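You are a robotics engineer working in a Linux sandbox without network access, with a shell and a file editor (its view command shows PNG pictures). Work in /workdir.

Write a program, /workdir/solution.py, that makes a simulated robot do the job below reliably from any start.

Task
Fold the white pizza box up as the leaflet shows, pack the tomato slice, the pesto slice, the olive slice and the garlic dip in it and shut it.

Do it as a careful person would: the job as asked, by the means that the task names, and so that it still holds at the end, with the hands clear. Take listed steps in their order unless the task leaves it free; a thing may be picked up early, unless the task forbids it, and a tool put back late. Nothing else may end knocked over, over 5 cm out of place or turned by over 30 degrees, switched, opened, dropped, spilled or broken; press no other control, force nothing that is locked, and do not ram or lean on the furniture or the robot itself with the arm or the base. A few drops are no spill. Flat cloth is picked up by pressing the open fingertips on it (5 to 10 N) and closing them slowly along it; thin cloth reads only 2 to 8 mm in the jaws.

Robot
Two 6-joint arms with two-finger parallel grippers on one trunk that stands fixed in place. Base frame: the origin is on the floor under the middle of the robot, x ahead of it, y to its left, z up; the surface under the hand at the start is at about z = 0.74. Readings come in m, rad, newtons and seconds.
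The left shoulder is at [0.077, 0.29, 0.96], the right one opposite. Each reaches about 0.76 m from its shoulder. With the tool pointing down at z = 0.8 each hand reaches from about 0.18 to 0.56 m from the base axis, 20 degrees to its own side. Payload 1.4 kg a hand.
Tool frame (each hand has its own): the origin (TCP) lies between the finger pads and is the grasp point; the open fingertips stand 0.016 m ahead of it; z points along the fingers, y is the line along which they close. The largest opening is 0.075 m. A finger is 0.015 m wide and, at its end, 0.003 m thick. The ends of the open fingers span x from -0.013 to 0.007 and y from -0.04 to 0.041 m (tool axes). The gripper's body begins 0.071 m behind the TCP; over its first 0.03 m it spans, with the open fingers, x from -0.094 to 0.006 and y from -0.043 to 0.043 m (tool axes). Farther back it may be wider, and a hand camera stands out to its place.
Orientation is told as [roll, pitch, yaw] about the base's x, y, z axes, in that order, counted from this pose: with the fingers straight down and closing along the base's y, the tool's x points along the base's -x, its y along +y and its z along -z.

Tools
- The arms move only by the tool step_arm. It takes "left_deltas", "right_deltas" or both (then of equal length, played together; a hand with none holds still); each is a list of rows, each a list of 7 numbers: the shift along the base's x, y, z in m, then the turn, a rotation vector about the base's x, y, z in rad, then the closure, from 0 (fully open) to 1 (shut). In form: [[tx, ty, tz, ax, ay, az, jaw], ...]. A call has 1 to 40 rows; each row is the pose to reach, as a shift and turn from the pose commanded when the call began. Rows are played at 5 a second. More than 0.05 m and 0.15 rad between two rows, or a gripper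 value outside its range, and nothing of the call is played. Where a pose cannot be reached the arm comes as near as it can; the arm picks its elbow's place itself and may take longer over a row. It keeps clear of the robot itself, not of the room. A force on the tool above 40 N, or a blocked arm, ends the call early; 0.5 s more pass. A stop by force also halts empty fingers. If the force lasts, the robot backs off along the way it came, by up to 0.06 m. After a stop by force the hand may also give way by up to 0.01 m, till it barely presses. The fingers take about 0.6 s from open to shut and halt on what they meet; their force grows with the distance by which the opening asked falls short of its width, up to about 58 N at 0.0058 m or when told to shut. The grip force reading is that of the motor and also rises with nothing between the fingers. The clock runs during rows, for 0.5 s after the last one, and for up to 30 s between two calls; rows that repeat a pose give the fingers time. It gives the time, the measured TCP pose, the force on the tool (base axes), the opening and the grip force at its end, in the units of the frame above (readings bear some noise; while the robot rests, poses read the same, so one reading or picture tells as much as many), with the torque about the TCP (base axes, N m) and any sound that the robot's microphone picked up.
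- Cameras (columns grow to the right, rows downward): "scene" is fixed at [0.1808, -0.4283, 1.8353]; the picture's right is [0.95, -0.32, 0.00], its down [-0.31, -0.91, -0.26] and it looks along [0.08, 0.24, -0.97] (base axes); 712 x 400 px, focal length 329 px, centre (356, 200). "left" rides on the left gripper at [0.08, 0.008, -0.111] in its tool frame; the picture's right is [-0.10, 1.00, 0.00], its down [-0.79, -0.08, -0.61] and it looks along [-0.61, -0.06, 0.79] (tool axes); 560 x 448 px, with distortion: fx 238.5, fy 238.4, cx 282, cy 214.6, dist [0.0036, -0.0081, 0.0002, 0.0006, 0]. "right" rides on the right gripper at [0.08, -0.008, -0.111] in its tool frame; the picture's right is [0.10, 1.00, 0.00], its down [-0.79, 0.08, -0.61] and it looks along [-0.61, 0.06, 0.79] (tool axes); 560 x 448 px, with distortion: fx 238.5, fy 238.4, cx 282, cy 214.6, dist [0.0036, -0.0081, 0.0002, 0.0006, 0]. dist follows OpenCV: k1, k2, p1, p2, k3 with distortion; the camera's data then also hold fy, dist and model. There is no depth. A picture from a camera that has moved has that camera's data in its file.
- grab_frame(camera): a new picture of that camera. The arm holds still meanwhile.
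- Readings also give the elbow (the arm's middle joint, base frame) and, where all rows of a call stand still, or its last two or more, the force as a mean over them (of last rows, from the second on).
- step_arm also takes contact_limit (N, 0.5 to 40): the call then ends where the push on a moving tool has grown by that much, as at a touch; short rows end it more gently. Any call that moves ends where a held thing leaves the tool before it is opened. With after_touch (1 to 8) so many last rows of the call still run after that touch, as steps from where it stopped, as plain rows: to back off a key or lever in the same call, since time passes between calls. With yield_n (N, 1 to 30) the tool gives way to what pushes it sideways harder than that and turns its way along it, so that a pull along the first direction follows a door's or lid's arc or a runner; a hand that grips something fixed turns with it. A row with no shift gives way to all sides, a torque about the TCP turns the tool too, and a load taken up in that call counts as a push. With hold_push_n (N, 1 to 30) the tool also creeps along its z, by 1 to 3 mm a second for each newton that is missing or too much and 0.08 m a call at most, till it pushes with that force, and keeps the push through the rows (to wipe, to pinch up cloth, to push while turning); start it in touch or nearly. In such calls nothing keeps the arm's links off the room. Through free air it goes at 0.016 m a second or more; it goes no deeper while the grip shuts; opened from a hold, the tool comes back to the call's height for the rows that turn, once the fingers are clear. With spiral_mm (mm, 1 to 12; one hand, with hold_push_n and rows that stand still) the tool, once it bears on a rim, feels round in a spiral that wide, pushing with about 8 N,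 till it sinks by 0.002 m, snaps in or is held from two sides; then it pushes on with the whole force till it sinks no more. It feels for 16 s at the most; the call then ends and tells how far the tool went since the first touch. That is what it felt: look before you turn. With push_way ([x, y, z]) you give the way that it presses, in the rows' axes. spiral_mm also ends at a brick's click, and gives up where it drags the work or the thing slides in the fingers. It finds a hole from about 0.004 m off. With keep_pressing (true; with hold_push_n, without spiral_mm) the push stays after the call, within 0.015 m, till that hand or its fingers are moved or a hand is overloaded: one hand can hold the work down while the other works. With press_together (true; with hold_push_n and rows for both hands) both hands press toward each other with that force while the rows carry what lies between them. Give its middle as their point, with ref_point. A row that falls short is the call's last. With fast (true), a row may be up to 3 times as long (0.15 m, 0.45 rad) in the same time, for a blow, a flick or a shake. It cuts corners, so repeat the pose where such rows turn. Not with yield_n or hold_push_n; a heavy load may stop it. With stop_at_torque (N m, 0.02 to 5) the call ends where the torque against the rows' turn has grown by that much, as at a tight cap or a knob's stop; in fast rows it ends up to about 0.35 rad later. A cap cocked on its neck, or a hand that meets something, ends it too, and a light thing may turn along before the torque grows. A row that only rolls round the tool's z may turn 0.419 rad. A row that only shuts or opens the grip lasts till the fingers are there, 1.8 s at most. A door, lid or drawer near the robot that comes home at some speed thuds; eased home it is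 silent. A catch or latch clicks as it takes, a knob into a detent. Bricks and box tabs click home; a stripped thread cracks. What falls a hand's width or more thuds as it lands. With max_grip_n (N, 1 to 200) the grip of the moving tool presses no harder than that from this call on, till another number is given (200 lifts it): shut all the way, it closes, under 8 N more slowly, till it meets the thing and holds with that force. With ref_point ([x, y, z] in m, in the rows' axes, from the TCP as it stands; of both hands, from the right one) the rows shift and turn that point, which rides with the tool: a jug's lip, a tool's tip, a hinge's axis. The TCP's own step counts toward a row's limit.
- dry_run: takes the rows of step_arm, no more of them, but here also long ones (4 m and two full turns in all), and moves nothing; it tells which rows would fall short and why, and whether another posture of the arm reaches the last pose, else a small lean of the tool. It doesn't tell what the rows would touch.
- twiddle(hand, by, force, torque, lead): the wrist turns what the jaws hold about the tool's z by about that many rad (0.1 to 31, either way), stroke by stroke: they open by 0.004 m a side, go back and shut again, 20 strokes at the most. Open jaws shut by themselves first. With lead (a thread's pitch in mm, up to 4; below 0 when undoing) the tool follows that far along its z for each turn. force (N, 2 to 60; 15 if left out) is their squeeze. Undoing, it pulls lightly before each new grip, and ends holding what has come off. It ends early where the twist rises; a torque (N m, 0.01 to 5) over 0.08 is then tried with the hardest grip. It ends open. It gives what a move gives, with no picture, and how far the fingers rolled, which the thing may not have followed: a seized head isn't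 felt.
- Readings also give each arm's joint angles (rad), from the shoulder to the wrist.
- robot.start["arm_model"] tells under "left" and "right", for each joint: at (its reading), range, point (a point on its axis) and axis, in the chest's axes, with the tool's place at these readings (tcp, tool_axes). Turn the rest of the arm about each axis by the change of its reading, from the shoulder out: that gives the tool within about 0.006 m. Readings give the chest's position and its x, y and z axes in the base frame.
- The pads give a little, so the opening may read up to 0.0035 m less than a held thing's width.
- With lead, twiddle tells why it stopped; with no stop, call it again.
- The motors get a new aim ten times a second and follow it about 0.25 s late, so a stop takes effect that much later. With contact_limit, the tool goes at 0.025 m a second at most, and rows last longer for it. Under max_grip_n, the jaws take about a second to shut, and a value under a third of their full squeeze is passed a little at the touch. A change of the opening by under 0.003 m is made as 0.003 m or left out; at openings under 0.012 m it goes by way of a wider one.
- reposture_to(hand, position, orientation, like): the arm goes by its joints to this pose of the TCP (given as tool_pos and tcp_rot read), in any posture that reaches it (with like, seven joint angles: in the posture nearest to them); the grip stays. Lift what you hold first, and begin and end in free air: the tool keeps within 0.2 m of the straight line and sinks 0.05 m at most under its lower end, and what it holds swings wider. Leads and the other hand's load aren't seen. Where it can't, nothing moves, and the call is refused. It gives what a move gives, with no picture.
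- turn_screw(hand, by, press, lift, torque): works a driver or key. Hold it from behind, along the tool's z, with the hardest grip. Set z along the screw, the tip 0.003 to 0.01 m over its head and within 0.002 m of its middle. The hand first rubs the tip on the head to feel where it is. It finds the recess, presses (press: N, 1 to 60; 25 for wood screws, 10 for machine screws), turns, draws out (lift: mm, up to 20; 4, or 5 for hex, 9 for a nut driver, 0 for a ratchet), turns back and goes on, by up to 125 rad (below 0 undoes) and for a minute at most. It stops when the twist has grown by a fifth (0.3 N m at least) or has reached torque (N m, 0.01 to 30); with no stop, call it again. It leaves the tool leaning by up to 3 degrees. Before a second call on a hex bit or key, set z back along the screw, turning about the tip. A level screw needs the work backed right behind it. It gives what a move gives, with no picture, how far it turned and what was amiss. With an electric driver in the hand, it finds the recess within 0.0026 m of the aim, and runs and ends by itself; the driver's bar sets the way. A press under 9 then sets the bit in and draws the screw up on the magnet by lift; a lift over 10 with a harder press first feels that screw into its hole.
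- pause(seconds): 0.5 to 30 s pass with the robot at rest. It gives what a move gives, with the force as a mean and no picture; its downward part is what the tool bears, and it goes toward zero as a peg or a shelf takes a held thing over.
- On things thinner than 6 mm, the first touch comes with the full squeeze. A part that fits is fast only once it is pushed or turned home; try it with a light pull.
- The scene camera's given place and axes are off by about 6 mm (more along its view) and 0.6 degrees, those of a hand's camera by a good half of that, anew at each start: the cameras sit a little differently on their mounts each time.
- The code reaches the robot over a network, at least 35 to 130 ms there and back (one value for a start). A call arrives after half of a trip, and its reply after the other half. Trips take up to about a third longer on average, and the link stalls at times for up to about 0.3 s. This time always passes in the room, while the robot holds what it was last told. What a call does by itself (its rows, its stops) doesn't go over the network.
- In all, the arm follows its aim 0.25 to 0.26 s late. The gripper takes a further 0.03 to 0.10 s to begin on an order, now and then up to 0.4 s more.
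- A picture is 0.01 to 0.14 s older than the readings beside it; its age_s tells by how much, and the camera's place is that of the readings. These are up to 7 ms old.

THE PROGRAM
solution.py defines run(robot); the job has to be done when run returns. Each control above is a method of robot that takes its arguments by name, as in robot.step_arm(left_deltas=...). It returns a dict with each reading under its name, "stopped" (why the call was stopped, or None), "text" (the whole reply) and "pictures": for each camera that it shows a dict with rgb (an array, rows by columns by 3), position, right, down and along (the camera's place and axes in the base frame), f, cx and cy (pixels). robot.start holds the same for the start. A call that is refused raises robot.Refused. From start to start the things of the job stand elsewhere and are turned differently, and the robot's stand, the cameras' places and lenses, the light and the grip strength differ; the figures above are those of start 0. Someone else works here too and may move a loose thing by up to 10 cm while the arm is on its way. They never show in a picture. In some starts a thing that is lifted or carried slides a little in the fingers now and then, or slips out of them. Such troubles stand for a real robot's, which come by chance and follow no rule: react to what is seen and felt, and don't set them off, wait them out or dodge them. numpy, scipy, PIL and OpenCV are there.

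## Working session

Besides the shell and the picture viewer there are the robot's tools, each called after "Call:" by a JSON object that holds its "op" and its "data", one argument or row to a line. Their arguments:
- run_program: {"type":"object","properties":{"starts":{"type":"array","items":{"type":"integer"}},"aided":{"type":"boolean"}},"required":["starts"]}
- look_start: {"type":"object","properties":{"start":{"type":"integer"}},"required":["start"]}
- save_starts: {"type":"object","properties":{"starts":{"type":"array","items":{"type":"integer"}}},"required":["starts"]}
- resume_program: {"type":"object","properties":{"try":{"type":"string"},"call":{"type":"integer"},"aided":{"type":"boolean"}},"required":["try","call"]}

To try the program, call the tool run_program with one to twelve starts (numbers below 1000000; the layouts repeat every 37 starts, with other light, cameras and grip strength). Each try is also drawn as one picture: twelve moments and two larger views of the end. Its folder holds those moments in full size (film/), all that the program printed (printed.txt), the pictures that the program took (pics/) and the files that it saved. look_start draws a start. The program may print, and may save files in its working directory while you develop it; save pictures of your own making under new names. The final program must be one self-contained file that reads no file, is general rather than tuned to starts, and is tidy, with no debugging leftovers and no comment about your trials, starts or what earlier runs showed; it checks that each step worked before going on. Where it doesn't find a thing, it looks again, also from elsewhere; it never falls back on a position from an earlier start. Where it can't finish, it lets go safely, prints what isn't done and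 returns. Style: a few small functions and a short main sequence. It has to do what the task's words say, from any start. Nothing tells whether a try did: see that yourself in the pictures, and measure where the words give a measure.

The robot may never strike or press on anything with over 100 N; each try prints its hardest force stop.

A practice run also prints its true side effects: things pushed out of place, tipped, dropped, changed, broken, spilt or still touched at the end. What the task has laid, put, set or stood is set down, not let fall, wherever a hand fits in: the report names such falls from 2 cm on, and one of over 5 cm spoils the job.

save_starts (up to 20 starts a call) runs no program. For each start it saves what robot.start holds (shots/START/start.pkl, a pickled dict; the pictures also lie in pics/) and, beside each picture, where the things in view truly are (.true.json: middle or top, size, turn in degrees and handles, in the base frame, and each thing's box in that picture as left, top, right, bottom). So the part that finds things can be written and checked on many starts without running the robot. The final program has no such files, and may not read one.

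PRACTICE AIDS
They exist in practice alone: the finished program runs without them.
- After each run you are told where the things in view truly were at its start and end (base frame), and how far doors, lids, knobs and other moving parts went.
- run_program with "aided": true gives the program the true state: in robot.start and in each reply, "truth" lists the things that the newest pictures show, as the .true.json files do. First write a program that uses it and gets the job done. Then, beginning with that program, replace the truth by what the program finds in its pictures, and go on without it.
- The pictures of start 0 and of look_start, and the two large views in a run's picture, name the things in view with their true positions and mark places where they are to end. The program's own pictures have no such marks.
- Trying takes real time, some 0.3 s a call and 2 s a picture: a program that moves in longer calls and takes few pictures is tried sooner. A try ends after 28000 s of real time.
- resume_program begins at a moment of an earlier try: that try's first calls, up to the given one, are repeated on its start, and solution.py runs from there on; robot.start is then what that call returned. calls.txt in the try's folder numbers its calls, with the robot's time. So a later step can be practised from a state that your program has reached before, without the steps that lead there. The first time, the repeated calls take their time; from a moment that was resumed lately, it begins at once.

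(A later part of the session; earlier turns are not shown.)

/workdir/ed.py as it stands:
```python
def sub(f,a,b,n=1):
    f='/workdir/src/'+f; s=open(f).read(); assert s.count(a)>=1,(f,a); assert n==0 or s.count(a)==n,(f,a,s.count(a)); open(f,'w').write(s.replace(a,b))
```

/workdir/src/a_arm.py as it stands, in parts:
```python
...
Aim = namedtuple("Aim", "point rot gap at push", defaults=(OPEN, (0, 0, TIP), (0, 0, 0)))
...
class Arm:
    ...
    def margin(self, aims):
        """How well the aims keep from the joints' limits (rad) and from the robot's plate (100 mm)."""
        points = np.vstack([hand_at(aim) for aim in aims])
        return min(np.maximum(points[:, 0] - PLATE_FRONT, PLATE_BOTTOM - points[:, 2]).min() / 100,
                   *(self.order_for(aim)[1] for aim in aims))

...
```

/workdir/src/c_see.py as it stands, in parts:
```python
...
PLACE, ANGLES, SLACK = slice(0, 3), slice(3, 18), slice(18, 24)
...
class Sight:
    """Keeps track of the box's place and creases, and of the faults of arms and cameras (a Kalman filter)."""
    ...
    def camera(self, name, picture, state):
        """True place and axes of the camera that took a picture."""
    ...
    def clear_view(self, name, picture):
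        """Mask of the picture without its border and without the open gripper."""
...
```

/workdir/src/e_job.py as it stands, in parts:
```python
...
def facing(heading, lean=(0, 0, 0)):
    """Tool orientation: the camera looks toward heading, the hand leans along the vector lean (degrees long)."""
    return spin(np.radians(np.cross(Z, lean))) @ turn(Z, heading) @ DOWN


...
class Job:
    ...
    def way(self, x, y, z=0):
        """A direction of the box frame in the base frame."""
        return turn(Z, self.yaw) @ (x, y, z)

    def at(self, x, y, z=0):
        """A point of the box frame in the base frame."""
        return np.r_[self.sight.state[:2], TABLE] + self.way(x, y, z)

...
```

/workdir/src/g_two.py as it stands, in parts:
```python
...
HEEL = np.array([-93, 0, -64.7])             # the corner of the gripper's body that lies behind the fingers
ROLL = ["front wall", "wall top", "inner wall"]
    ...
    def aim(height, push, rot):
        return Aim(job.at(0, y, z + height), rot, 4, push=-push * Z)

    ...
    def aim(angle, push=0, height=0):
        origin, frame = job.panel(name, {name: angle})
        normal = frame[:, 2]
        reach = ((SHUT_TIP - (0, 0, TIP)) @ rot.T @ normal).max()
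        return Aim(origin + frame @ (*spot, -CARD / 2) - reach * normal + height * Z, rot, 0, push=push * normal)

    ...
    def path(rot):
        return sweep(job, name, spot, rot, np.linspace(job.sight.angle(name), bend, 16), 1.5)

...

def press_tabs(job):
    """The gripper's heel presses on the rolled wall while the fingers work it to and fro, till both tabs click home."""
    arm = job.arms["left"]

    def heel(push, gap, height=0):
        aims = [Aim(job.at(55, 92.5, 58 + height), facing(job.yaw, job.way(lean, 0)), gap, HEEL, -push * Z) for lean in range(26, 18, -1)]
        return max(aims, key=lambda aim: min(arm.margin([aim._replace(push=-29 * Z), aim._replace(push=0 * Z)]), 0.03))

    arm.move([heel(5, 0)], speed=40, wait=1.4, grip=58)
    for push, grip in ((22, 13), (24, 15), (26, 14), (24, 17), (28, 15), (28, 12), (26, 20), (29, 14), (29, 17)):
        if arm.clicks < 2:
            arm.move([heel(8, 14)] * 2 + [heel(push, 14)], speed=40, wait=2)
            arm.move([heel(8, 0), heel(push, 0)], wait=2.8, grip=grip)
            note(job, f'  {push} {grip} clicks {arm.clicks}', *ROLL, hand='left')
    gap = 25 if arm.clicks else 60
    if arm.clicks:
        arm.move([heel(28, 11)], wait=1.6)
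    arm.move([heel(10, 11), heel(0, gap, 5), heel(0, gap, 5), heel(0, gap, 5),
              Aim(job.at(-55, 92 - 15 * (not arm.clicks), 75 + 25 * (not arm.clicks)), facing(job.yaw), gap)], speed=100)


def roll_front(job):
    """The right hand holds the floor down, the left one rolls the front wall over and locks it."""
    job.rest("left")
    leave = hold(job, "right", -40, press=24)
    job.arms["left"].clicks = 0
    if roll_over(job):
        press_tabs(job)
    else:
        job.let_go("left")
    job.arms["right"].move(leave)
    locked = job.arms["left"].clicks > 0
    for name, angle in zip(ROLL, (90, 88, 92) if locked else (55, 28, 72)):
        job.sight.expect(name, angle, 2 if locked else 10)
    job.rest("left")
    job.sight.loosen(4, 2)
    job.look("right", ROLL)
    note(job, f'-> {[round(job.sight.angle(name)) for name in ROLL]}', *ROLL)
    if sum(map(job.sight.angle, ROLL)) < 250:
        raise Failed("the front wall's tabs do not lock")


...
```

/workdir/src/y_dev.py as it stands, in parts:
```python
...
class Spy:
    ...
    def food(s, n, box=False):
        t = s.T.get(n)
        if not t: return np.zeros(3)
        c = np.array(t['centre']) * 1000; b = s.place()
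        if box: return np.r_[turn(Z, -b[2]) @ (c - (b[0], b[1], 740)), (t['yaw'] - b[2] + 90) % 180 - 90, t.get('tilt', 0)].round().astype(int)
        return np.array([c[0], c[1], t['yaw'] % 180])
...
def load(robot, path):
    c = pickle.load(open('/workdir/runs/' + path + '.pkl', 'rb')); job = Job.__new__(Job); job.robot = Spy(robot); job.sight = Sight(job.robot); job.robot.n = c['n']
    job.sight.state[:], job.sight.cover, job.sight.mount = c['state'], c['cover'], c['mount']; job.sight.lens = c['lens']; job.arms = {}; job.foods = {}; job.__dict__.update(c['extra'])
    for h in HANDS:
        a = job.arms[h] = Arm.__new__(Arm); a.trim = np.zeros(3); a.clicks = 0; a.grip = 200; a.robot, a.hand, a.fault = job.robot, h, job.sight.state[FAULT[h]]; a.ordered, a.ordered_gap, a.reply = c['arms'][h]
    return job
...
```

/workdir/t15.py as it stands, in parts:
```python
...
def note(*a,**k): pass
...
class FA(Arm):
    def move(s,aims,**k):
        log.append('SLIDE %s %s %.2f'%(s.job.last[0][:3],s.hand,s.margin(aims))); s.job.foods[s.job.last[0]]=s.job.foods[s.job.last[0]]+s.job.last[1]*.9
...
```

```bash
cd /workdir; cat src/h_food.py src/m_main.py src/y_dev.py; cat x0.py x2.py
```

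```text
# ---------------------------------------------------------------- the food

# The hand leans toward its camera by tilt and to its right by roll, and grips `along` ahead of the food's middle.
Grip = namedtuple("Grip", "tilt along roll")
ANY_GRIP = [Grip(tilt, along, roll) for roll in (0, 8, -8) for along in (0, -15, 15) for tilt in (15, 0, 30, 42, -15)]
PLACES = [(0, -69, 0, 0), (55.5, -28, 0, 14), (-55.5, -28, 0, -14), (0, 19.5, -24, 0)]      # in the box: X, Y, along, roll
ROW = np.array([(310, 252, -78), (389, 252, -78), (468, 252, -78), (547, 252, -78)])
ASIDE = 182                                                                                  # food beyond this y is out of the way


def food_points(name, place):
    """Points all over the top of a piece of food."""
    corners = outline(name)
    rim = np.vstack(np.linspace(corners, np.roll(corners, -1, 0), 1 if name == DIP else 15, endpoint=False))
    flat = np.vstack([rim * share for share in (1, 0.7, 0.4, 0.1)]) @ turn(Z, place[2])[:2, :2].T + place[:2]
    return np.c_[flat, np.full(len(flat), TABLE + 22)]


def food_room(job, name, points):
    """Least distance of points from the pieces of food other than this one."""
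    others = [food_points(*food) for food in job.foods.items() if food[0] != name]
    return cdist(np.maximum(points, (-1e4, -1e4, TABLE + 22)), np.vstack([*others, np.zeros(3)])).min()


def spot_food(job, picture, name, middle, reach, level=0):
    """Score above the least that is believed, and place of a piece of food in a picture."""
    score, place = find_food(name, job.sight.prepare("left", picture), *job.sight.camera("left", picture, job.sight.state),
                             middle, reach, level)
    return score - (0.78 if name == DIP else 0.62), place


def overhead(job, x, y):
    """A picture from the left hand, as steeply from above this place as the arm allows."""
    return job.snap("left", max(job.views("left", np.array([x, y, TABLE])), key=lambda aim: aim.point[2] - 30 * abs(aim.rot[1, 0])))


def survey(job, names):
    """Looks over the table from one place after another, till it has seen these pieces of food."""
    best = dict.fromkeys(names, 0)
    spots = [(430, 260), (430, 40), (580, 170), (280, 130), (300, 380), (500, 400), (300, -80), (540, -100)]
    for spot in [job.foods[name][:2] for name in names if name in job.foods] + spots + list(np.add(spots, 35)):
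        picture = overhead(job, *spot)
        job.sight.new_slack(1.2)
        for name in names:
            score, place = spot_food(job, picture, name, spot, 250)
            if score > best[name]:
                best[name], job.foods[name] = score, place
        if min(best.values()) > 0:
            return
    raise Failed(f"the {min(best, key=best.get)} is not to be seen")


def still_there(job, name, aim, within):
    """Looks at a piece of food from close by; False if it has to be planned for anew."""
    picture, old = job.snap("left", aim), job.foods[name]
    job.sight.new_slack(1.2)
    score, new = spot_food(job, picture, name, old, 110)
    job.foods[name] = new
    note(None, f'{name[:3]} {score:.2f} moved {(new - old)[:2]} err {(new - job.robot.food(name))[:2]}', end=' ')
    if score < 0:
        survey(job, [name])
    return score >= 0 and np.hypot(*(new - old)[:2]) < within and (name == DIP or abs(sin(new[2] - old[2])) < 0.15)


def hand_on(spot, grip, height=0.0, gap=0.0):
    """The hand round food that lies at spot (x, y, the hand's heading), or height above it."""
    frame, rise = turn(Z, spot[2]), 4.5 + 6 * abs(sin(grip.tilt)) + 33 * abs(sin(grip.roll))
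    return Aim([*spot[:2], TABLE + rise + height] + frame @ X * (grip.along + 2 * sin(grip.tilt)),
               frame @ turn(X, grip.roll) @ turn(Y, -grip.tilt) @ DOWN, gap)


def carry_path(job, spot, goal, grip):
    """Aims that carry food level from spot to goal, no higher than the other food and the box's walls ask."""
    spots = np.linspace(spot, goal, 9)
    high = 72 if job.sight.angle("front wall") > 45 else 35
    return [hand_on(stop, grip, np.interp(np.hypot(*(stop - job.place)[:2]), (200, 250), (high, 35))) for stop in spots]


def grasps(job, name, grips):
    """The spots and grips at which the left hand can take a piece of food."""
    x, y, yaw = job.foods[name]
    headings = range(-150, 121, 30) if name == DIP else [(yaw + turned + 200) % 360 - 200 for turned in (90, -90)]
    for grip in grips:
        for heading in sorted(headings, key=lambda heading: abs(heading + 60)):
            aims = [hand_on((x, y, heading), grip, height, gap) for height, gap in ((0, 68), (60, OPEN))]
            if job.arms["left"].margin(aims) > 0.06 and job.room(aims) > 8 and food_room(job, name, hand_at(aims[0])) > 3:
                yield (x, y, heading), grip


def plan_carry(job, name, grips, goals):
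    """The first spot, grip and goal with which the left hand can carry a piece of food, or None."""
    return next(((spot, grip, np.array(goal, float)) for spot, grip in grasps(job, name, grips) for goal in goals
                 if job.arms["left"].margin(carry_path(job, spot, goal, grip) + [hand_on(goal, grip)]) > 0.04), None)


def fetch(job, name, spot, grip, goal):
    """Takes a piece of food and brings it over goal; False if it has moved or is not held any more."""
    arm = job.arms["left"]
    for height, within in ((60, 15), (HEIGHT[name] + 5, 7)):
        if not still_there(job, name, hand_on(spot, grip, height, OPEN), within):
            return False
        x, y, yaw = job.foods[name]
        spot = x, y, spot[2] + (name != DIP) * ((yaw - spot[2]) % 180 - 90)
    arm.move([hand_on(spot, grip, HEIGHT[name] + 3, 68), hand_on(spot, grip, 0, 68)], speed=60, wait=0.2)
    arm.move([hand_on(spot, grip)], wait=2.4, grip=3.5)
    note(None, f'{tuple(grip)} gap {arm.gap:.0f}/{arm.reply["left_grip_force"]:.0f}')
    if 34 < arm.gap < 55 and arm.move(carry_path(job, spot, goal, grip), speed=150, wait=0.2) and arm.gap > 34:
        return True
    point, rot = arm.where()
    arm.move([Aim(point, rot, 68)] * 3 + [Aim(np.r_[point[:2], max(point[2], TABLE + 70)], rot, 68)], speed=120)
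    survey(job, [name])
    return False


def set_down(job, name, goal, grip, level=0):
    arm = job.arms["left"]
    arm.move([hand_on(goal, grip, level + height) for height in (60 if level else 30, 12)], speed=90)
    arm.move([hand_on(goal, grip, level)], speed=40, wait=0.2)
    arm.move([hand_on(goal, grip, level, 58)] * 4 + [hand_on(goal, grip, level + 25, 58)], speed=50)
    arm.move([hand_on(goal, grip, 75, 58)], speed=120)
    job.foods[name] = np.add(goal, (0, 0, 90))


def slide_path(job, name, pull, rot, level=0):
    """Aims that draw a piece of food along by pull, under a light press of the fingertips."""
    spot = np.r_[job.foods[name][:2], TABLE + level + HEIGHT[name]] + 8 * unit(pull)
    return [Aim(spot + share * pull + height * Z, rot, 12, (4, 0, TIP), push * (0.3 * share * unit(pull) - Z)) for share, height, push in
            ((0, 55, 0), (0, 10, 0), (0, 0, 0), (0, 0, 3), (0, 0, 3), (1, 0, 3), (1, 0, 3), (1, 2, 0), (1, 55, 0))]


def draw_in(job, name):
    """Slides a piece of food that no grip reaches toward the middle of the table."""
    middle = np.r_[job.foods[name][:2], TABLE]
    pulls = [turn(Z, swing) @ unit((400, 200, TABLE) - middle) * length for length in (70, 40) for swing in (0, 35, -35, 70, -70)]
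    pull = max(pulls, key=lambda pull: min(food_room(job, name, food_points(name, job.foods[name]) + pull), 25))
    leans = [turn(Z, way) @ X * lean for lean in (10, 22, 34, 44) for way in range(0, 360, 30)]
    ways = [(hand, slide_path(job, name, pull, facing(bearing(hand, middle) + swing, lean)))
            for hand in HANDS for lean in leans for swing in (0, 60, -60)]
    hand, path = max(ways, key=lambda way: min(job.arms[way[0]].margin(way[1][::2]), job.room(way[1][2:6:3]) / 100, 0.08))
    job.rest(other(hand))
    job.travel(hand, path[0])
    job.arms[hand].move(path[1:], speed=50)
    note(job, f'slid {pull} {job.robot.food(name) - job.foods[name]}', hand=hand)
    job.rest("right")
    survey(job, [name])


def park(job, names):
    """One step toward getting these pieces into the row beside the work, where they are easy to take."""
    if not any(any(grasps(job, name, ANY_GRIP)) for name in names):
        return draw_in(job, names[0])
    untidy = [name for name, place in job.foods.items() if place[1] > ASIDE and cdist([place[:2]], ROW[:, :2]).min() > 9]
    anywhere = [(x, y, heading) for y in (250, 290, 330) for heading in (-80, 0) for x in range(300, 560, 20)]
    for pieces, places in ((names, ROW), (untidy, ROW), (names, anywhere), (untidy, anywhere[::-1])):
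        for name in pieces:
            goals = [goal for goal in places if food_room(job, name, food_points(name, np.add(goal, (0, 0, 90)))) > 20]
            plan = plan_carry(job, name, ANY_GRIP, goals)
            if plan:
                return fetch(job, name, *plan) and set_down(job, name, plan[2], plan[1])
    draw_in(job, (untidy + names)[0])


def clear_table(job):
    survey(job, FOODS)
    for _ in range(16):
        stray = [name for name in FOODS if food_points(name, job.foods[name])[:, 1].min() < ASIDE]
        if not stray:
            return job.rest("left")
        park(job, sorted(stray, key=lambda name: -job.foods[name][1]))
    raise Failed("the food is still in the way")


def lies_in_place(job, name, x, y):
    """Looks whether a piece of food lies in the box, and slides it onto its place there if it is off."""
    for _ in range(3):
        picture = overhead(job, *job.at(x, y)[:2])
        job.sight.fit("left", [picture])
        score, job.foods[name] = spot_food(job, picture, name, job.at(x, y), 45, CARD)
        pull = np.r_[job.at(x, y)[:2] - job.foods[name][:2], 0]
        note(None, f'  in box {score:.2f} pull {pull[:2]} true {job.robot.food(name, True)}')
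        if score < -0.25:
            survey(job, [name])
            return False
        if abs(pull @ job.way(1, 0)) < 4.5 and abs(pull @ job.way(0, 1)) < 7:
            break
        path = slide_path(job, name, pull, facing(job.yaw - 90, job.way(-x / 4, 28)), CARD)
        job.travel("left", path[0])
        job.arms["left"].move(path[1:], speed=30)
    return True


def pack(job, name, x, y, along, roll):
    """Sets a piece of food down at its place in the box."""
    def goal():
        return np.r_[job.at(x - roll / 8, y)[:2], job.yaw - 90]

    job.rest("right")
    for _ in range(8):
        plan = plan_carry(job, name, [Grip(tilt, along, 0) for tilt in (30, 25, 34)], [goal()])
        if not plan:
            park(job, [name])
        elif fetch(job, name, *plan):
            spot, grip, over = plan
            job.sight.load = food_points(name, over + (0, 0, 90)) + 68 * Z
            try:
                job.approach("left", hand_on(over, grip, 72))
            except Failed:
                job.arms["left"].move(carry_path(job, over, spot, grip), speed=150)
                set_down(job, name, spot, grip)
                raise
            finally:
                job.sight.load = None
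            set_down(job, name, goal(), grip._replace(roll=roll), CARD)
            if lies_in_place(job, name, x, y):
                return
    raise Failed(f"the {name} is not packed")


# ---------------------------------------------------------------- the job

STATION = np.array([386.0, -92, 2])           # where both hands reach all round the box


def bring_box(job):
    """Slides the box to where the next fold is made."""
    if min(job.sight.angle("far side"), job.sight.angle("near side")) > 80:
        job.rest("left")
        shift(job, STATION)
    else:
        drag(job)


def do(job, step, *details):
    """Does a step; after a mishap it clears the hands, finds the box anew and tries again."""
    for tries_left in (3, 2, 1, 0):
        try:
            bring_box(job)
            step(job, *details)
            save(job, step.__name__ + ''.join(str(d)[:7].replace(' ', '') for d in details[:1]))
            return
        except Failed as mishap:
            note(job, f'MISHAP {mishap}')
            if not tries_left:
                raise
            job.withdraw()
            job.sight.loosen(10, 3)
            job.look("right")


def run(robot):
    job = Job(robot)
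    try:
        calibrate(job)
        clear_table(job)
        save(job, 'clear')
        for side in ("far", "near"):
            do(job, crease, side + " side", 53.5, 155, 83)
        do(job, crease, "wall top", 57.5, 128, 11)
        for side in ("far", "near"):
            do(job, fold_front_ear, side)
        do(job, roll_front)
        do(job, fold_back_ears)
        for name in ("flap", "far wing", "near wing"):
            do(job, crease, name, 45, 128, 80)
        do(job, raise_lid)
        for name, place in zip([DIP, *SLICES], PLACES):
            do(job, pack, name, *place)
        do(job, shut_lid)
    except Failed as trouble:
        print("Not finished:", trouble)
    job.withdraw()


import pickle, os, time, traceback
np.set_printoptions(precision=1, suppress=True, linewidth=170)
TRUE = {n: n.replace('far', 'left').replace('near', 'right').replace('wing', 'lid wing').replace('flap', 'lid flap') for n in NAMES}
class Spy:
    def __init__(s, robot): s.r, s.start, s.Refused, s.T, s.n, s.last = robot, robot.start, robot.Refused, {}, 0, robot.start; s.upd(robot.start)
    def upd(s, r):
        s.T.update({t['name'].replace('white pizza box ', ''): t for t in r.get('truth') or []})
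        s.fresh = {t['name'].replace('white pizza box ', '') for t in r.get('truth') or []}
        if 'left_tool_pos' in r: s.last = r
    def __getattr__(s, k):
        def call(**kw):
            r = getattr(s.r, k)(**kw); s.n += 1; s.upd(r)
            extra = [l[:150] for l in r['text'].split('\n') if k != 'grab_frame' and not l.startswith(('left_', 'right_', 'chest', 'time', 'stopped', 'stops so far')) and 'allow a turn' not in l and l.strip()]
            if r.get('stopped') or extra: print('[!', s.n, (r.get('stopped') or '').split(';')[0].split('(the read')[0].replace('stopped in row', '').replace('the held thing left the tool', 'LEFT')[:90], *extra, end='] ')
            return r
        return call
    def place(s):
        b = s.T.get('white pizza box')
        return np.array([b['centre'][0] * 1000, b['centre'][1] * 1000, b['yaw'] % 360 - 180]) if b else np.zeros(3)
    def food(s, n, box=False):
        t = s.T.get(n)
        if not t: return np.zeros(3)
        c = np.array(t['centre']) * 1000; b = s.place()
        if box: return np.r_[turn(Z, -b[2]) @ (c - (b[0], b[1], 740)), (t['yaw'] - b[2] + 90) % 180 - 90, t.get('tilt', 0)].round().astype(int)
        return np.array([c[0], c[1], t['yaw'] % 180])
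    def angle(s, n): return s.T[TRUE[n]]['now'] if TRUE[n] in s.fresh and n != 'floor' else np.nan
    def angles(s): return {n: round(s.angle(n)) for n in NAMES if abs(s.angle(n)) > 2}
def note(job, text, *names, hand='right', end='\n'):
    if text.startswith('MISHAP'):
        job.mishaps = getattr(job, 'mishaps', 0) + 1
        if job.mishaps > 3: print(text); print('=' * 2600); raise SystemExit
    if job is None: return print(text, end=end)
    s = job.robot; r = s.last
    print(text, '|', *['%.0f' % s.angle(n) for n in names], 'g%.0f/%.0f' % (r[hand + '_finger_gap'] * 1000, r[hand + '_grip_force']), 'F%d,%d,%d' % tuple(np.round(r[hand + '_force'])), 'box%d,%d,%d' % tuple(s.place().round(0)), s.T.get('white pizza box', {}).get('tilt') or '')
_fit = Sight.fit
def fit(self, name, picture, **kw):
    before = (self.state.copy(), self.cover.copy()); self.met = np.zeros(1); ok = _fit(self, name, picture, **kw); s = self.robot
    true = np.array([s.angle(k) for k in NAMES]); err = self.state[ANGLES] - true
    pickle.dump((name, picture, before, self.mount, s.place(), true), open('fit_%03d.pkl' % s.n, 'wb'))
    if not ok or np.nanmax(np.r_[0, abs(err)]) > 9.5: print('{see', s.n, name[0], '%d/%d' % (self.met.sum(), len(self.met)), self.state[PLACE] - s.place(), *['%s %.0f%+.0f' % (k, t, e) for k, t, e in zip(NAMES, true.tolist(), err.tolist()) if abs(e) > 9.5], end='} ')
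    return ok
Sight.fit = fit
T0 = time.time()
def save(job, tag):
    print('== %s call %d t %.0f' % (tag, job.robot.n, job.robot.last['time']))
    pickle.dump(dict(state=job.sight.state, cover=job.sight.cover, mount=job.sight.mount, lens=job.sight.lens, n=job.robot.n, extra={k: v for k, v in job.__dict__.items() if k not in ('robot', 'sight', 'arms', 'look')},
                     arms={h: (a.ordered, a.ordered_gap, {k: v for k, v in a.reply.items() if k != 'pictures'}) for h, a in job.arms.items()}), open('ck_%s.pkl' % tag, 'wb'))
def load(robot, path):
    c = pickle.load(open('/workdir/runs/' + path + '.pkl', 'rb')); job = Job.__new__(Job); job.robot = Spy(robot); job.sight = Sight(job.robot); job.robot.n = c['n']
    job.sight.state[:], job.sight.cover, job.sight.mount = c['state'], c['cover'], c['mount']; job.sight.lens = c['lens']; job.arms = {}; job.foods = {}; job.__dict__.update(c['extra'])
    for h in HANDS:
        a = job.arms[h] = Arm.__new__(Arm); a.trim = np.zeros(3); a.clicks = 0; a.grip = 200; a.robot, a.hand, a.fault = job.robot, h, job.sight.state[FAULT[h]]; a.ordered, a.ordered_gap, a.reply = c['arms'][h]
    return job
_run = run
def run(robot):
    _run(Spy(robot)); print('=' * 2600)

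import glob
def begin(robot, tag):
    for f in sorted(glob.glob('/workdir/runs/%s.pkl' % tag)):
        c = pickle.load(open(f, 'rb'))
        last = max((a[2] for a in c['arms'].values()), key=lambda r: r['time'])
        if abs(last['time'] - robot.start['time']) < 3 and np.allclose(last['right_tool_pos'], robot.start['right_tool_pos'], atol=0.004):
            return load(robot, f[len('/workdir/runs/'):-4])
def tab(job, text):
    s = job.robot; w, t, i = [s.angle(n) for n in ROLL]; arm = job.arms['left']
    y = 96.5 + 53 * cos(w) + 7 * cos(w + t) + 54 * cos(w + t + i); z = 1.5 + 53 * sin(w) + 7 * sin(w + t) + 54 * sin(w + t + i)
    print('%s: %.0f %.0f Y%.1f z%.1f g%.1f/%.0f F%d,%d,%d' % (text, w, t, y, z, arm.gap, arm.reply['left_grip_force'], *np.round(arm.force)))
def run(robot):
    job = begin(robot, '067_start*/ck_fold_front_earnear'); arm = job.arms['left']
    bring_box(job); job.rest("left"); leave = hold(job, "right", -40, press=24); roll_over(job); tab(job, 'rolled')
    def heel(push, gap, height=0):
        aims = [Aim(job.at(55, 92.5, 58 + height), facing(job.yaw, job.way(lean, 0)), gap, HEEL, -push * Z) for lean in range(26, 18, -1)]
        return max(aims, key=lambda aim: min(arm.margin([aim._replace(push=-29 * Z), aim._replace(push=0 * Z)]), 0.03))
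    def step(push, gap, grip=None, wait=1.0, height=0):
        if arm.clicks < 2:
            arm.move([heel(push, gap, height)], speed=40, wait=wait, grip=grip); tab(job, 'P%d g%d G%s' % (push, gap, grip))
    for i in range(10):
        arm.move([heel(0, 0, 4), heel(0, 0, 12)], speed=20, wait=0.6, grip=58); tab(job, 'lift')
        if arm.gap < 10.5: break
        arm.move([heel(0, arm.gap + 5, 12), heel(0, arm.gap + 5, 12), heel(0, arm.gap + 5, 3)], speed=60, wait=0.2); tab(job, 'open')
    step(8, 0, 25); step(28, 0, 25); step(28, 0, 10); step(28, 0, 4); step(31, 0, 4)
    print('=' * 2600)
```

```bash
cd /workdir; ls runs | tail -20; for r in runs/068* runs/069* runs/070*; do echo "## $r"; cat $r/printed.txt | grep -v '^====' | cut -c1-200 | tail -32; done; cat lg.sh
```

```text
060_start8
061_start8
062_start8
063_start8
064_start8
065_start0
065_start12
065_start3
066_start0
067_start0
067_start1
067_start12
067_start14
067_start19
067_start2
067_start3
067_start5
068_start12
069_start1
070_start1
## runs/068_start12
hold -0.3 rolled: 89 38 Y63.3 z15.0 g23.2/21 F9,1,11
P0 g0 G25: 90 51 Y84.7 z5.2 g10.3/21 F5,-1,5
P5 g0 G25: 90 58 Y89.5 z4.2 g8.7/25 F8,2,14
P5 g14 GNone: 90 52 Y80.2 z6.0 g14.4/5 F2,1,8
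P24 g14 GNone: 89 74 Y82.0 z3.3 g14.4/4 F1,-1,24
P24 g0 G16: 89 74 Y82.1 z3.2 g13.7/13 F2,0,23
P24 g0 G20: 89 73 Y82.2 z3.2 g13.3/16 F1,1,24
P24 g0 G24: 89 73 Y82.5 z3.2 g13.3/24 F1,1,24
P24 g0 G28: 89 73 Y82.7 z3.2 g12.9/26 F0,1,25
P24 g0 G32: 89 72 Y83.1 z3.2 g12.5/31 F0,1,25
P24 g0 G38: 89 72 Y83.4 z3.2 g12.5/30 F1,0,25
P24 g0 G46: 90 71 Y90.0 z2.8 g9.1/41 F4,-3,25
P28 g0 G20: 90 71 Y89.9 z2.8 g9.1/23 F2,0,27
[! 312  heard: click, click] P28 g0 G10: 90 80 Y90.0 z1.7 g9.5/13 F0,0,27
## runs/069_start1
hold -0.5 rolled: 89 96 Y71.3 z3.4 g18.2/22 F1,6,5
P0 g0 G25: 89 96 Y71.4 z3.4 g18.2/22 F1,3,1
P5 g0 G25: 89 95 Y71.5 z3.4 g17.8/21 F5,2,11
P5 g14 GNone: 89 95 Y71.5 z3.5 g17.8/21 F4,1,10
P24 g14 GNone: 89 95 Y71.7 z3.4 g17.8/21 F12,3,25
P24 g0 G16: 89 95 Y71.7 z3.4 g18.2/18 F13,4,24
P24 g0 G20: 89 94 Y71.8 z3.4 g18.2/19 F14,3,24
P24 g0 G24: 89 94 Y71.9 z3.4 g18.2/22 F14,2,24
P24 g0 G28: 89 94 Y72.1 z3.4 g17.8/27 F13,2,24
P24 g0 G32: 89 93 Y72.5 z3.4 g17.5/33 F13,3,24
P24 g0 G38: 89 92 Y72.7 z3.4 g17.5/31 F14,3,24
P24 g0 G46: 89 91 Y73.3 z3.4 g17.1/46 F11,5,23
P28 g0 G20: 89 90 Y73.5 z3.4 g17.5/23 F13,3,26
P28 g0 G10: 89 90 Y73.5 z3.4 g17.8/11 F11,2,26
P28 g0 G4: 89 90 Y73.6 z3.4 g18.2/8 F8,4,26
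P32 g0 G4: 89 90 Y73.6 z3.4 g18.2/7 F8,3,27
P36 g0 G4: 89 90 Y73.6 z3.4 g18.2/8 F9,3,30
P20 g0 G2: 89 90 Y73.6 z3.4 g18.5/6 F7,2,21
P14 g0 G2: 89 90 Y73.5 z3.4 g18.9/6 F1,2,14
P8 g0 G2: 89 90 Y73.5 z3.4 g19.2/6 F2,2,8
P3 g0 G2: 89 90 Y73.5 z3.5 g19.2/6 F5,-1,3
## runs/070_start1
hold -0.5 rolled: 89 96 Y71.2 z3.5 g18.2/23 F-1,7,5
lift: 90 85 Y74.9 z3.3 g15.7/53 F2,4,-4
open: 89 86 Y73.2 z4.1 g18.9/2 F5,-3,2
lift: 90 71 Y90.1 z2.8 g8.4/56 F2,0,-6
P8 g0 G25: 90 72 Y90.0 z2.7 g8.8/25 F6,1,12
[! 320  heard: click, click] P28 g0 G25: 90 80 Y90.0 z1.7 g9.1/27 F12,1,27
#!/bin/bash
# compact log: lg.sh RUN [from-tag]
for d in $(eval ls -d /workdir/runs/$1); do echo "### ${d##*/}"; grep -v '^=====' $d/printed.txt | python3 -c "
import sys,re
t=sys.stdin.read(); tag='$2'
if tag and tag in t: t=t[t.index(tag):]
out=[];cur=''
for l in t.split('\n'):
    m=re.match(r'(?:\{.*?\} )*(far side|near side|wall top|flap|far wing|near wing) -?\d+ \(.*?gap \S+ (.*?)top \d+ is (\S+) (.*?)-> (\S+) \| (\S+)',l)
    if m: cur+=' %s%s/%s%s'%('!' if m[2] else '',m[3],m[6],'(%s)'%m[5] if m[6]=='nan' or abs(float(m[5])-float(m[6]))>5 else ''); continue
    if l.startswith('=='): p=l.split(); print('%s @%s%s'%(p[1][-12:],p[3],cur)); cur=''; continue
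    l=re.sub(r' box-?\d+,-?\d+,-?\d+','',l); l=re.sub(r' +',' ',l)
    cur+=' ¦ '+l[:230]
print(cur)
"; done
```

```bash
cd /workdir; python3 - <<'E'
from ed import sub
import re
s=open('src/g_two.py').read()
a=s.index('def press_tabs'); b=s.index('def roll_front')
new='''def press_tabs(job):
    """The fingers draw the inner wall over the slots; then the gripper's heel presses on it till both tabs click home."""
    arm = job.arms["left"]

    def heel(push, gap, height=0):
        aims = [Aim(job.at(55, 92.5, 58 + height), facing(job.yaw, job.way(lean, 0)), gap, HEEL, -push * Z) for lean in range(26, 18, -1)]
        return max(aims, key=lambda aim: min(arm.margin([aim._replace(push=-29 * Z), aim._replace(push=0 * Z)]), 0.03))

    for _ in range(10):
        arm.move([heel(0, 0, 4), heel(0, 0, 12)], speed=20, wait=0.6, grip=58)
        note(job, 'lift', *ROLL, hand='left', end=' ')
        for push, grip in ((8, 25), (28, 25), (28, 10), (28, 4), (31, 4)) * int(arm.gap < 10.5):
            if not arm.clicks:
                arm.move([heel(push, 0)], speed=40, wait=1, grip=grip)
        if arm.clicks:
            arm.move([heel(28, 11)], wait=1.6)
            break
        wider = arm.gap + 5
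        arm.move([heel(0, wider, 12)] * 2 + [heel(0, wider, 3)], speed=60, wait=0.2)
    note(job, f'clicks {arm.clicks}', *ROLL, hand='left')
    gap, away = (25, job.at(-55, 92, 75)) if arm.clicks else (60, job.at(-55, 77, 100))
    arm.move([heel(10 * bool(arm.clicks), arm.gap + 2)] + [heel(0, gap, 5)] * 3 + [Aim(away, facing(job.yaw), gap)], speed=100)


'''
open('src/g_two.py','w').write(s[:a]+new+s[b:])
E
cat t15.py; ls runs/067_start0 runs/067_start0/pics | head -80; ./lg.sh '067_start{0,14}' | cut -c1-900; ./lg.sh 067_start19 raise_lid | cut -c1-1500
```

```text
from t7 import *
import json,time,sys
np.set_printoptions(precision=0,suppress=True,linewidth=170)
def note(*a,**k): pass
rng=np.random.default_rng(1)
def layouts():
  for s in range(20):
    T={}
    for f in glob.glob(f'shots/{s}/pics/*.true.json'):
        for t in json.load(open(f))['things']: T[t['name']]=t
    b=T['white pizza box']
    yield s,np.array([b['centre'][0]*1e3,b['centre'][1]*1e3,b['yaw']%360-180]),{n:np.array([T[n]['centre'][0]*1e3,T[n]['centre'][1]*1e3,T[n]['yaw']%180]) for n in FOODS}
def survey(job,names): pass
def fetch(job,name,spot,grip,goal): log.append('%s%s'%(name[:3],tuple(grip) if grip!=ANY_GRIP[0] else '')); return True
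def set_down(job,name,goal,grip,level=0): job.foods[name]=goal+(0,0,90); log[-1]+='>%d,%d'%tuple(goal[:2])
_sp=slide_path
def slide_path(job,name,pull,rot,level=0): job.last=name,pull; return _sp(job,name,pull,rot,level)
import t7
for k in ('note','survey','fetch','set_down','slide_path'): setattr(t7,k,globals()[k])
class FA(Arm):
    def move(s,aims,**k):
        log.append('SLIDE %s %s %.2f'%(s.job.last[0][:3],s.hand,s.margin(aims))); s.job.foods[s.job.last[0]]=s.job.foods[s.job.last[0]]+s.job.last[1]*.9
class R:
    def food(s,n): return 0
if __name__=='__main__':
 for s,place,foods in layouts():
  for rep in range(int(sys.argv[1])):
    t0=time.time(); job=fake(place); job.robot=R(); job.foods={n:p+rng.uniform((-25,-40,0),(40,40,180))*(rep>0) for n,p in foods.items()}; log=[]
    if min(food_room(job,n,food_points(n,p)) for n,p in job.foods.items())<12: continue
    for a in job.arms.values(): a.__class__=FA; a.job=job
    job.rest=job.travel=lambda *a:None
    try:
        clear_table(job); log.append('|')
        job.sight.state[PLACE]=375,-95,4
        for k,v in dict(far_side=89,near_side=89,front_wall=90,wall_top=88,inner_wall=92,far_front_ear=90,near_front_ear=90,far_back_ear=88,near_back_ear=88,back_wall=21,far_wing=87,near_wing=87,flap=80).items(): job.sight.state[3+NAMES.index(k.replace('_',' '))]=v
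        for n,(x,y,al,ro) in zip([DIP,*SLICES],PLACES):
            for _ in range(5):
                if plan_carry(job,n,[Grip(t,al,0) for t in (30,25,34)],[np.r_[job.at(x,y)[:2],job.yaw-90]]): del job.foods[n]; break
                park(job,[n])
            else: log.append('FAILPACK '+n)
    except Failed as e: log.append('FAIL %s'%e)
    if int(sys.argv[1])==1 or any('FAIL' in l or ' -0.' in l for l in log) or len(log)>9: print(s,*log,'%.0fs'%(time.time()-t0))
runs/067_start0:
calls.txt
film
film.png
fit_004.pkl
fit_008.pkl
fit_010.pkl
fit_014.pkl
fit_016.pkl
fit_018.pkl
fit_021.pkl
fit_023.pkl
fit_025.pkl
fit_027.pkl
fit_029.pkl
pics
printed.txt
solution.py

runs/067_start0/pics:
000_left.json
000_left.png
000_right.json
000_right.png
000_scene.json
000_scene.png
002_left.json
002_left.png
003_right.json
003_right.png
004_scene.json
004_scene.png
009_right.json
009_right.png
012_right.json
012_right.png
017_right.json
017_right.png
020_right.json
020_right.png
023_right.json
023_right.png
028_left.json
028_left.png
031_left.json
031_left.png
034_left.json
034_left.png
037_left.json
037_left.png
040_left.json
040_left.png
044_left.json
044_left.png
047_left.json
047_left.png
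050_left.json
050_left.png
053_left.json
053_left.png
055_left.json
055_left.png
058_left.json
058_left.png
061_left.json
061_left.png
064_left.json
064_left.png
066_left.json
066_left.png
069_left.json
069_left.png
071_left.json
071_left.png
074_left.json
074_left.png
076_left.json
076_left.png
079_left.json
079_left.png
### 067_start0
 ¦ Not finished: the pesto slice is not to be seen ¦ 
### 067_start14
 ¦ tom 0.11 moved [-0.2 -2.8] err [2.8 3.8] tom 0.12 moved [-0.4 0.1] err [2.5 3.9] (15, 0, 0) gap 44/3 ¦ gar 0.46 moved [-0.1 1.3] err [6.5 6.3] gar 0.27 moved [-0.7 -0.5] err [5.8 5.7] (15, 0, 0) gap 50/6 ¦ pes 0.07 moved [-3.5 1.4] err [ 6.1 11.1] pes -0.05 moved [0.2 1.8] err [ 6.2 12.8] pes 0.08 moved [-2.8 -1.1] err [6.4 9.6] pes -0.03 moved [-0.1 1.8] err [ 6.4 11.4] pes 0.07 moved [-5.7 1.6] err [ 4.1 11.4] pes -0.04 moved [2.6 ¦ 
### 067_start19
 ¦ raise_lid call 520 t 1314 ¦ gar 0.36 moved [-1. -0.5] err [-1. 2.5] gar 0.34 moved [ 0.3 -0. ] err [-0.7 2.5] (30, 0, 0) gap 50/6 ¦  in box -0.33 pull [-112.9 -7.5] true [ 0 -69 14 43 0] ¦ MISHAP the garlic dip is not to be seen | g74/0 F0,0,0  ¦ slid [-19.1 67.3 0. ] [-123. -9.9 47. ] | g12/0 F-2,-1,0  ¦ MISHAP the garlic dip is not to be seen | g73/0 F0,-1,0  ¦ shifted [385.3 -89. 2.3] | g75/0 F-1,0,0  ¦ gar -0.27 moved [ 2.8 54.4] err [118.8 66.4] MISHAP the garlic dip is not to be seen | g75/0 F0,-1,1  ¦ gar -0.29 moved [-78.6 64. ] err [ 40.2 130.3] MISHAP the garlic dip is not to be seen ¦ 
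```

```bash
cd /workdir; ls runs/067_start19/pics/*.png | tail -60 | head -30 | xargs -n1 basename | tr '\n' ' '; echo; grep -n -A1 -B1 'grab' runs/067_start19/calls.txt | sed -n '1,4p'; awk '$1>=520 && $1<=545' runs/067_start19/calls.txt | cut -c1-100; ls runs/067_start19/fit_5*; ls runs/067_start14/pics/*.png | tail -8; cat t7.py | head -30
```

```text
643_left.png 645_left.png 647_left.png 649_left.png 651_left.png 653_left.png 655_left.png 657_left.png 659_left.png 662_left.png 664_left.png 666_left.png 668_left.png 670_left.png 672_left.png 676_left.png 678_left.png 682_right.png 684_right.png 686_right.png 691_right.png 693_right.png 697_left.png 699_left.png 701_left.png 704_left.png 706_left.png 708_left.png 710_left.png 712_left.png 
1-1 1.1 s pause
2:2 1.1 s grab_frame
3:3 1.2 s grab_frame
4:4 1.2 s grab_frame
520 1313.5 s grab_frame
521 1317.5 s step_arm
522 1322.2 s step_arm
523 1322.3 s grab_frame
524 1323.3 s step_arm
525 1323.3 s grab_frame
526 1324.9 s step_arm
527 1329.5 s step_arm
528 1333.8 s step_arm
529 1334.8 s step_arm
530 1334.8 s grab_frame
531 1336.3 s step_arm
532 1337.4 s step_arm
533 1339.4 s step_arm
534 1340.3 s step_arm
535 1346.6 s step_arm
536 1346.7 s grab_frame
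537 1348.2 s step_arm
538 1348.3 s grab_frame
539 1353.9 s step_arm
540 1354.0 s grab_frame
541 1358.3 s step_arm
542 1358.3 s grab_frame
543 1364.4 s step_arm
544 1364.5 s grab_frame
545 1369.6 s step_arm
runs/067_start19/fit_503.pkl
runs/067_start19/fit_506.pkl
runs/067_start19/fit_511.pkl
runs/067_start19/fit_520.pkl
runs/067_start19/fit_530.pkl
runs/067_start19/fit_536.pkl
runs/067_start19/fit_576.pkl
runs/067_start14/pics/193_left.png
runs/067_start14/pics/195_left.png
runs/067_start14/pics/197_left.png
runs/067_start14/pics/200_left.png
runs/067_start14/pics/203_left.png
runs/067_start14/pics/205_left.png
runs/067_start14/pics/207_left.png
runs/067_start14/pics/210_left.png
import glob,pickle
exec(''.join(open(f).read() for f in sorted(glob.glob('src/[a-w]_*.py'))))
def fake(place,**ang):
    job=Job.__new__(Job); job.sight=Sight(None); job.arms={}
    for h in HANDS:
        a=job.arms[h]=Arm.__new__(Arm); a.hand,a.fault,a.trim=h,job.sight.state[FAULT[h]],np.zeros(3)
    job.sight.state[PLACE]=place
    for k,v in ang.items(): job.sight.state[3+NAMES.index(k.replace('_',' '))]=v
    return job
if __name__=='__main__':
  for name,lean in (('near side',57),('far side',57),('near wing',40),('far wing',40),('flap',40),('wall top',44)):
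    print(name)
    for yaw in (-15,0,15):
      row=''
      for y in (-100,-160,-220):
        for x in (345,365,385,405):
            job=fake((x,y,yaw)); best=-9
            for along in ((-25,0,20) if 'wing' in name else (-50,0,50)):
                for sense in (1,-1):
                    for tilt in range(-30,31,15):
                        aim=pinch_aims(job,name,(along,sense,tilt)); a=[aim(0,0,30,0),aim(0,lean,3,0)]
                        m=job.arms['right'].margin(a)
                        if m>best and job.room([aim(0,0,30,40),aim(0,lean,3,20)],NAMES)>5: best=m
            row+='%5.2f '%max(best,-1)
        row+='| '
      print('%4d'%yaw,row)
```

```bash
cd /workdir; python3 - <<'E'
import pickle,cv2,numpy as np,glob
ims=[]
for f in ('runs/067_start19/fit_530.pkl','runs/067_start19/fit_536.pkl'):
    p=pickle.load(open(f,'rb'))[1][0]; ims.append(p['rgb'][...,::-1])
for f in ('runs/067_start14/pics/203_left.png','runs/067_start14/pics/205_left.png','runs/067_start0/pics/044_left.png','runs/067_start0/pics/047_left.png'): ims.append(cv2.imread(f))
cv2.imwrite('v/m.png',np.vstack([np.hstack(ims[:3]),np.hstack(ims[3:])]))
E
```

```text
(no output)
```

View /workdir/v/m.png

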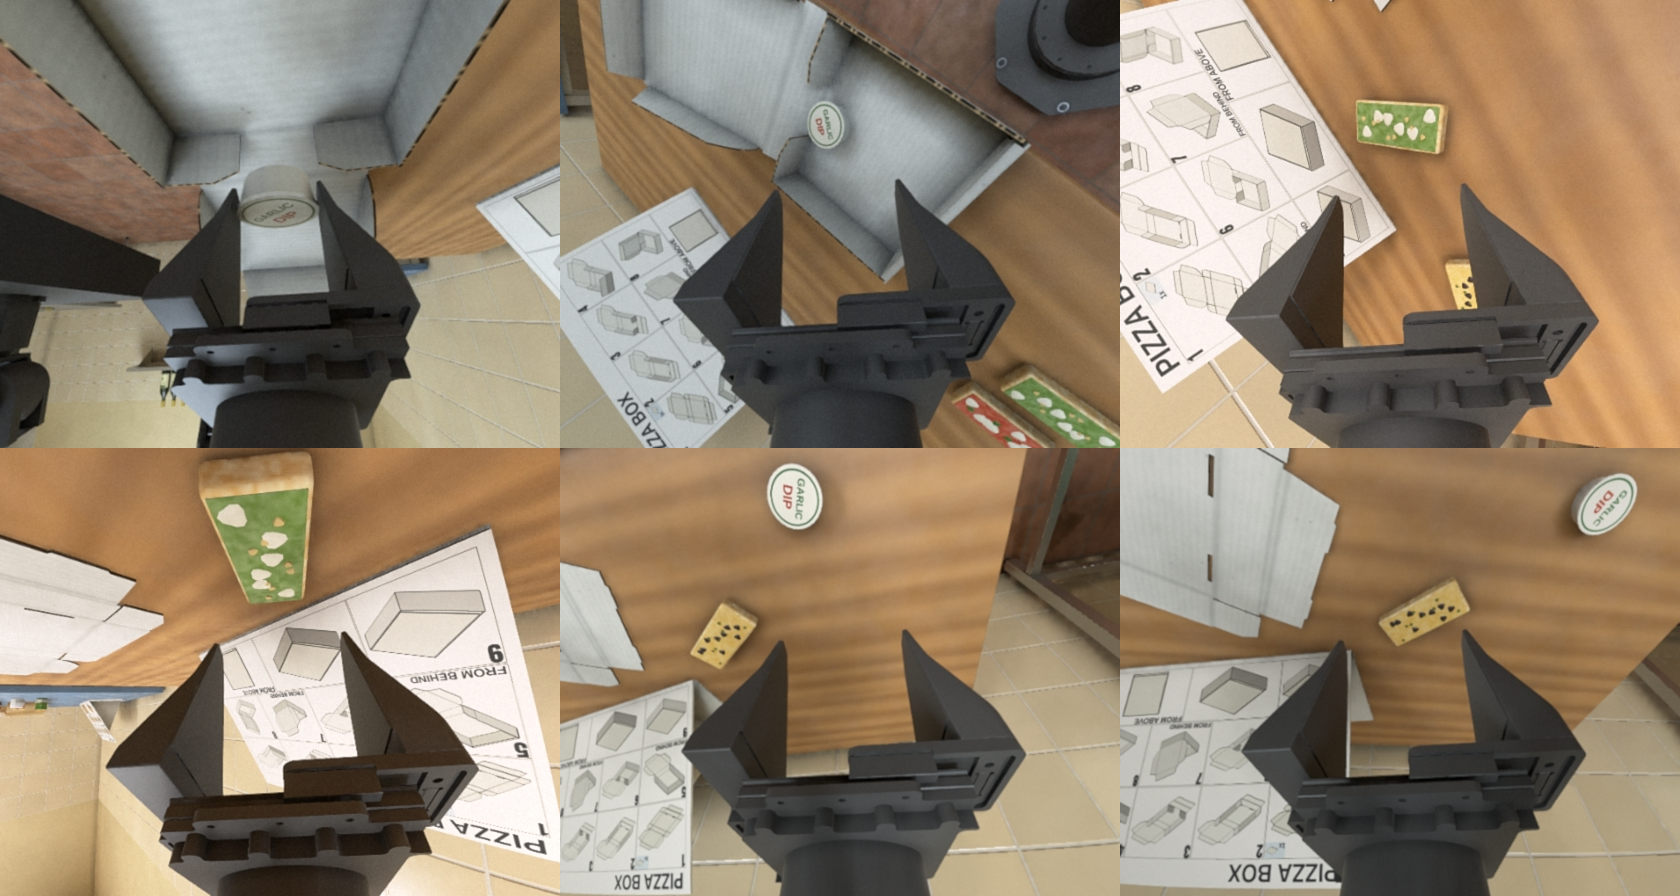

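```bash
cd /workdir; cat runs/067_start0/pics/044_left.json | head -c 900; echo; nproc; cat > t21.py <<'E'
# dataset of left pictures with calibrated poses
from t7 import *
import json,os,sys
data=[]
for d in sorted(glob.glob('runs/06[57]_start*')):
    fits=sorted(glob.glob(d+'/fit_*.pkl'))
    if not fits: continue
    cks=glob.glob(d+'/ck_clear.pkl')
    s=Sight(None)
    if cks:
        c=pickle.load(open(cks[0],'rb')); s.state[:]=c['state']; s.mount=c['mount']
    else:
        f=pickle.load(open([x for x in fits if int(x[-7:-4])<=32][-1],'rb')); s.state[:]=f[2][0]; s.mount=f[3]
    s.state[SLACK]=0
    pics=sorted(glob.glob(d+'/pics/*_left.json'))
    pics=[p for p in pics if 40<int(os.path.basename(p)[:3])<135][:14]+[p for p in pics if int(os.path.basename(p)[:3])>590][:14]*('start19' in d)
    for p in pics:
        j=json.load(open(p)); j['rgb']=cv2.imread(p[:-4]+'png')[...,::-1].copy()
        eye,axes=s.camera('left',j,s.state); j['clear']=s.clear_view('left',j)
        data.append((p,j,eye,axes))
pickle.dump(data,open('v/food.pkl','wb')); print(len(data))
E
python3 t21.py
```

```text
{"position": [0.3204, 0.2799, 1.0271], "right": [0.1941, 0.9809, 0.0034], "down": [0.7098, -0.1429, 0.6897], "along": [0.6771, -0.1316, -0.7241], "f": 238.5, "cx": 282.0, "cy": 214.6, "fy": 238.4, "dist": [0.0036, -0.0081, 0.0002, 0.0006, 0], "model": "radial", "age_s": 0.022}
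2
113
```

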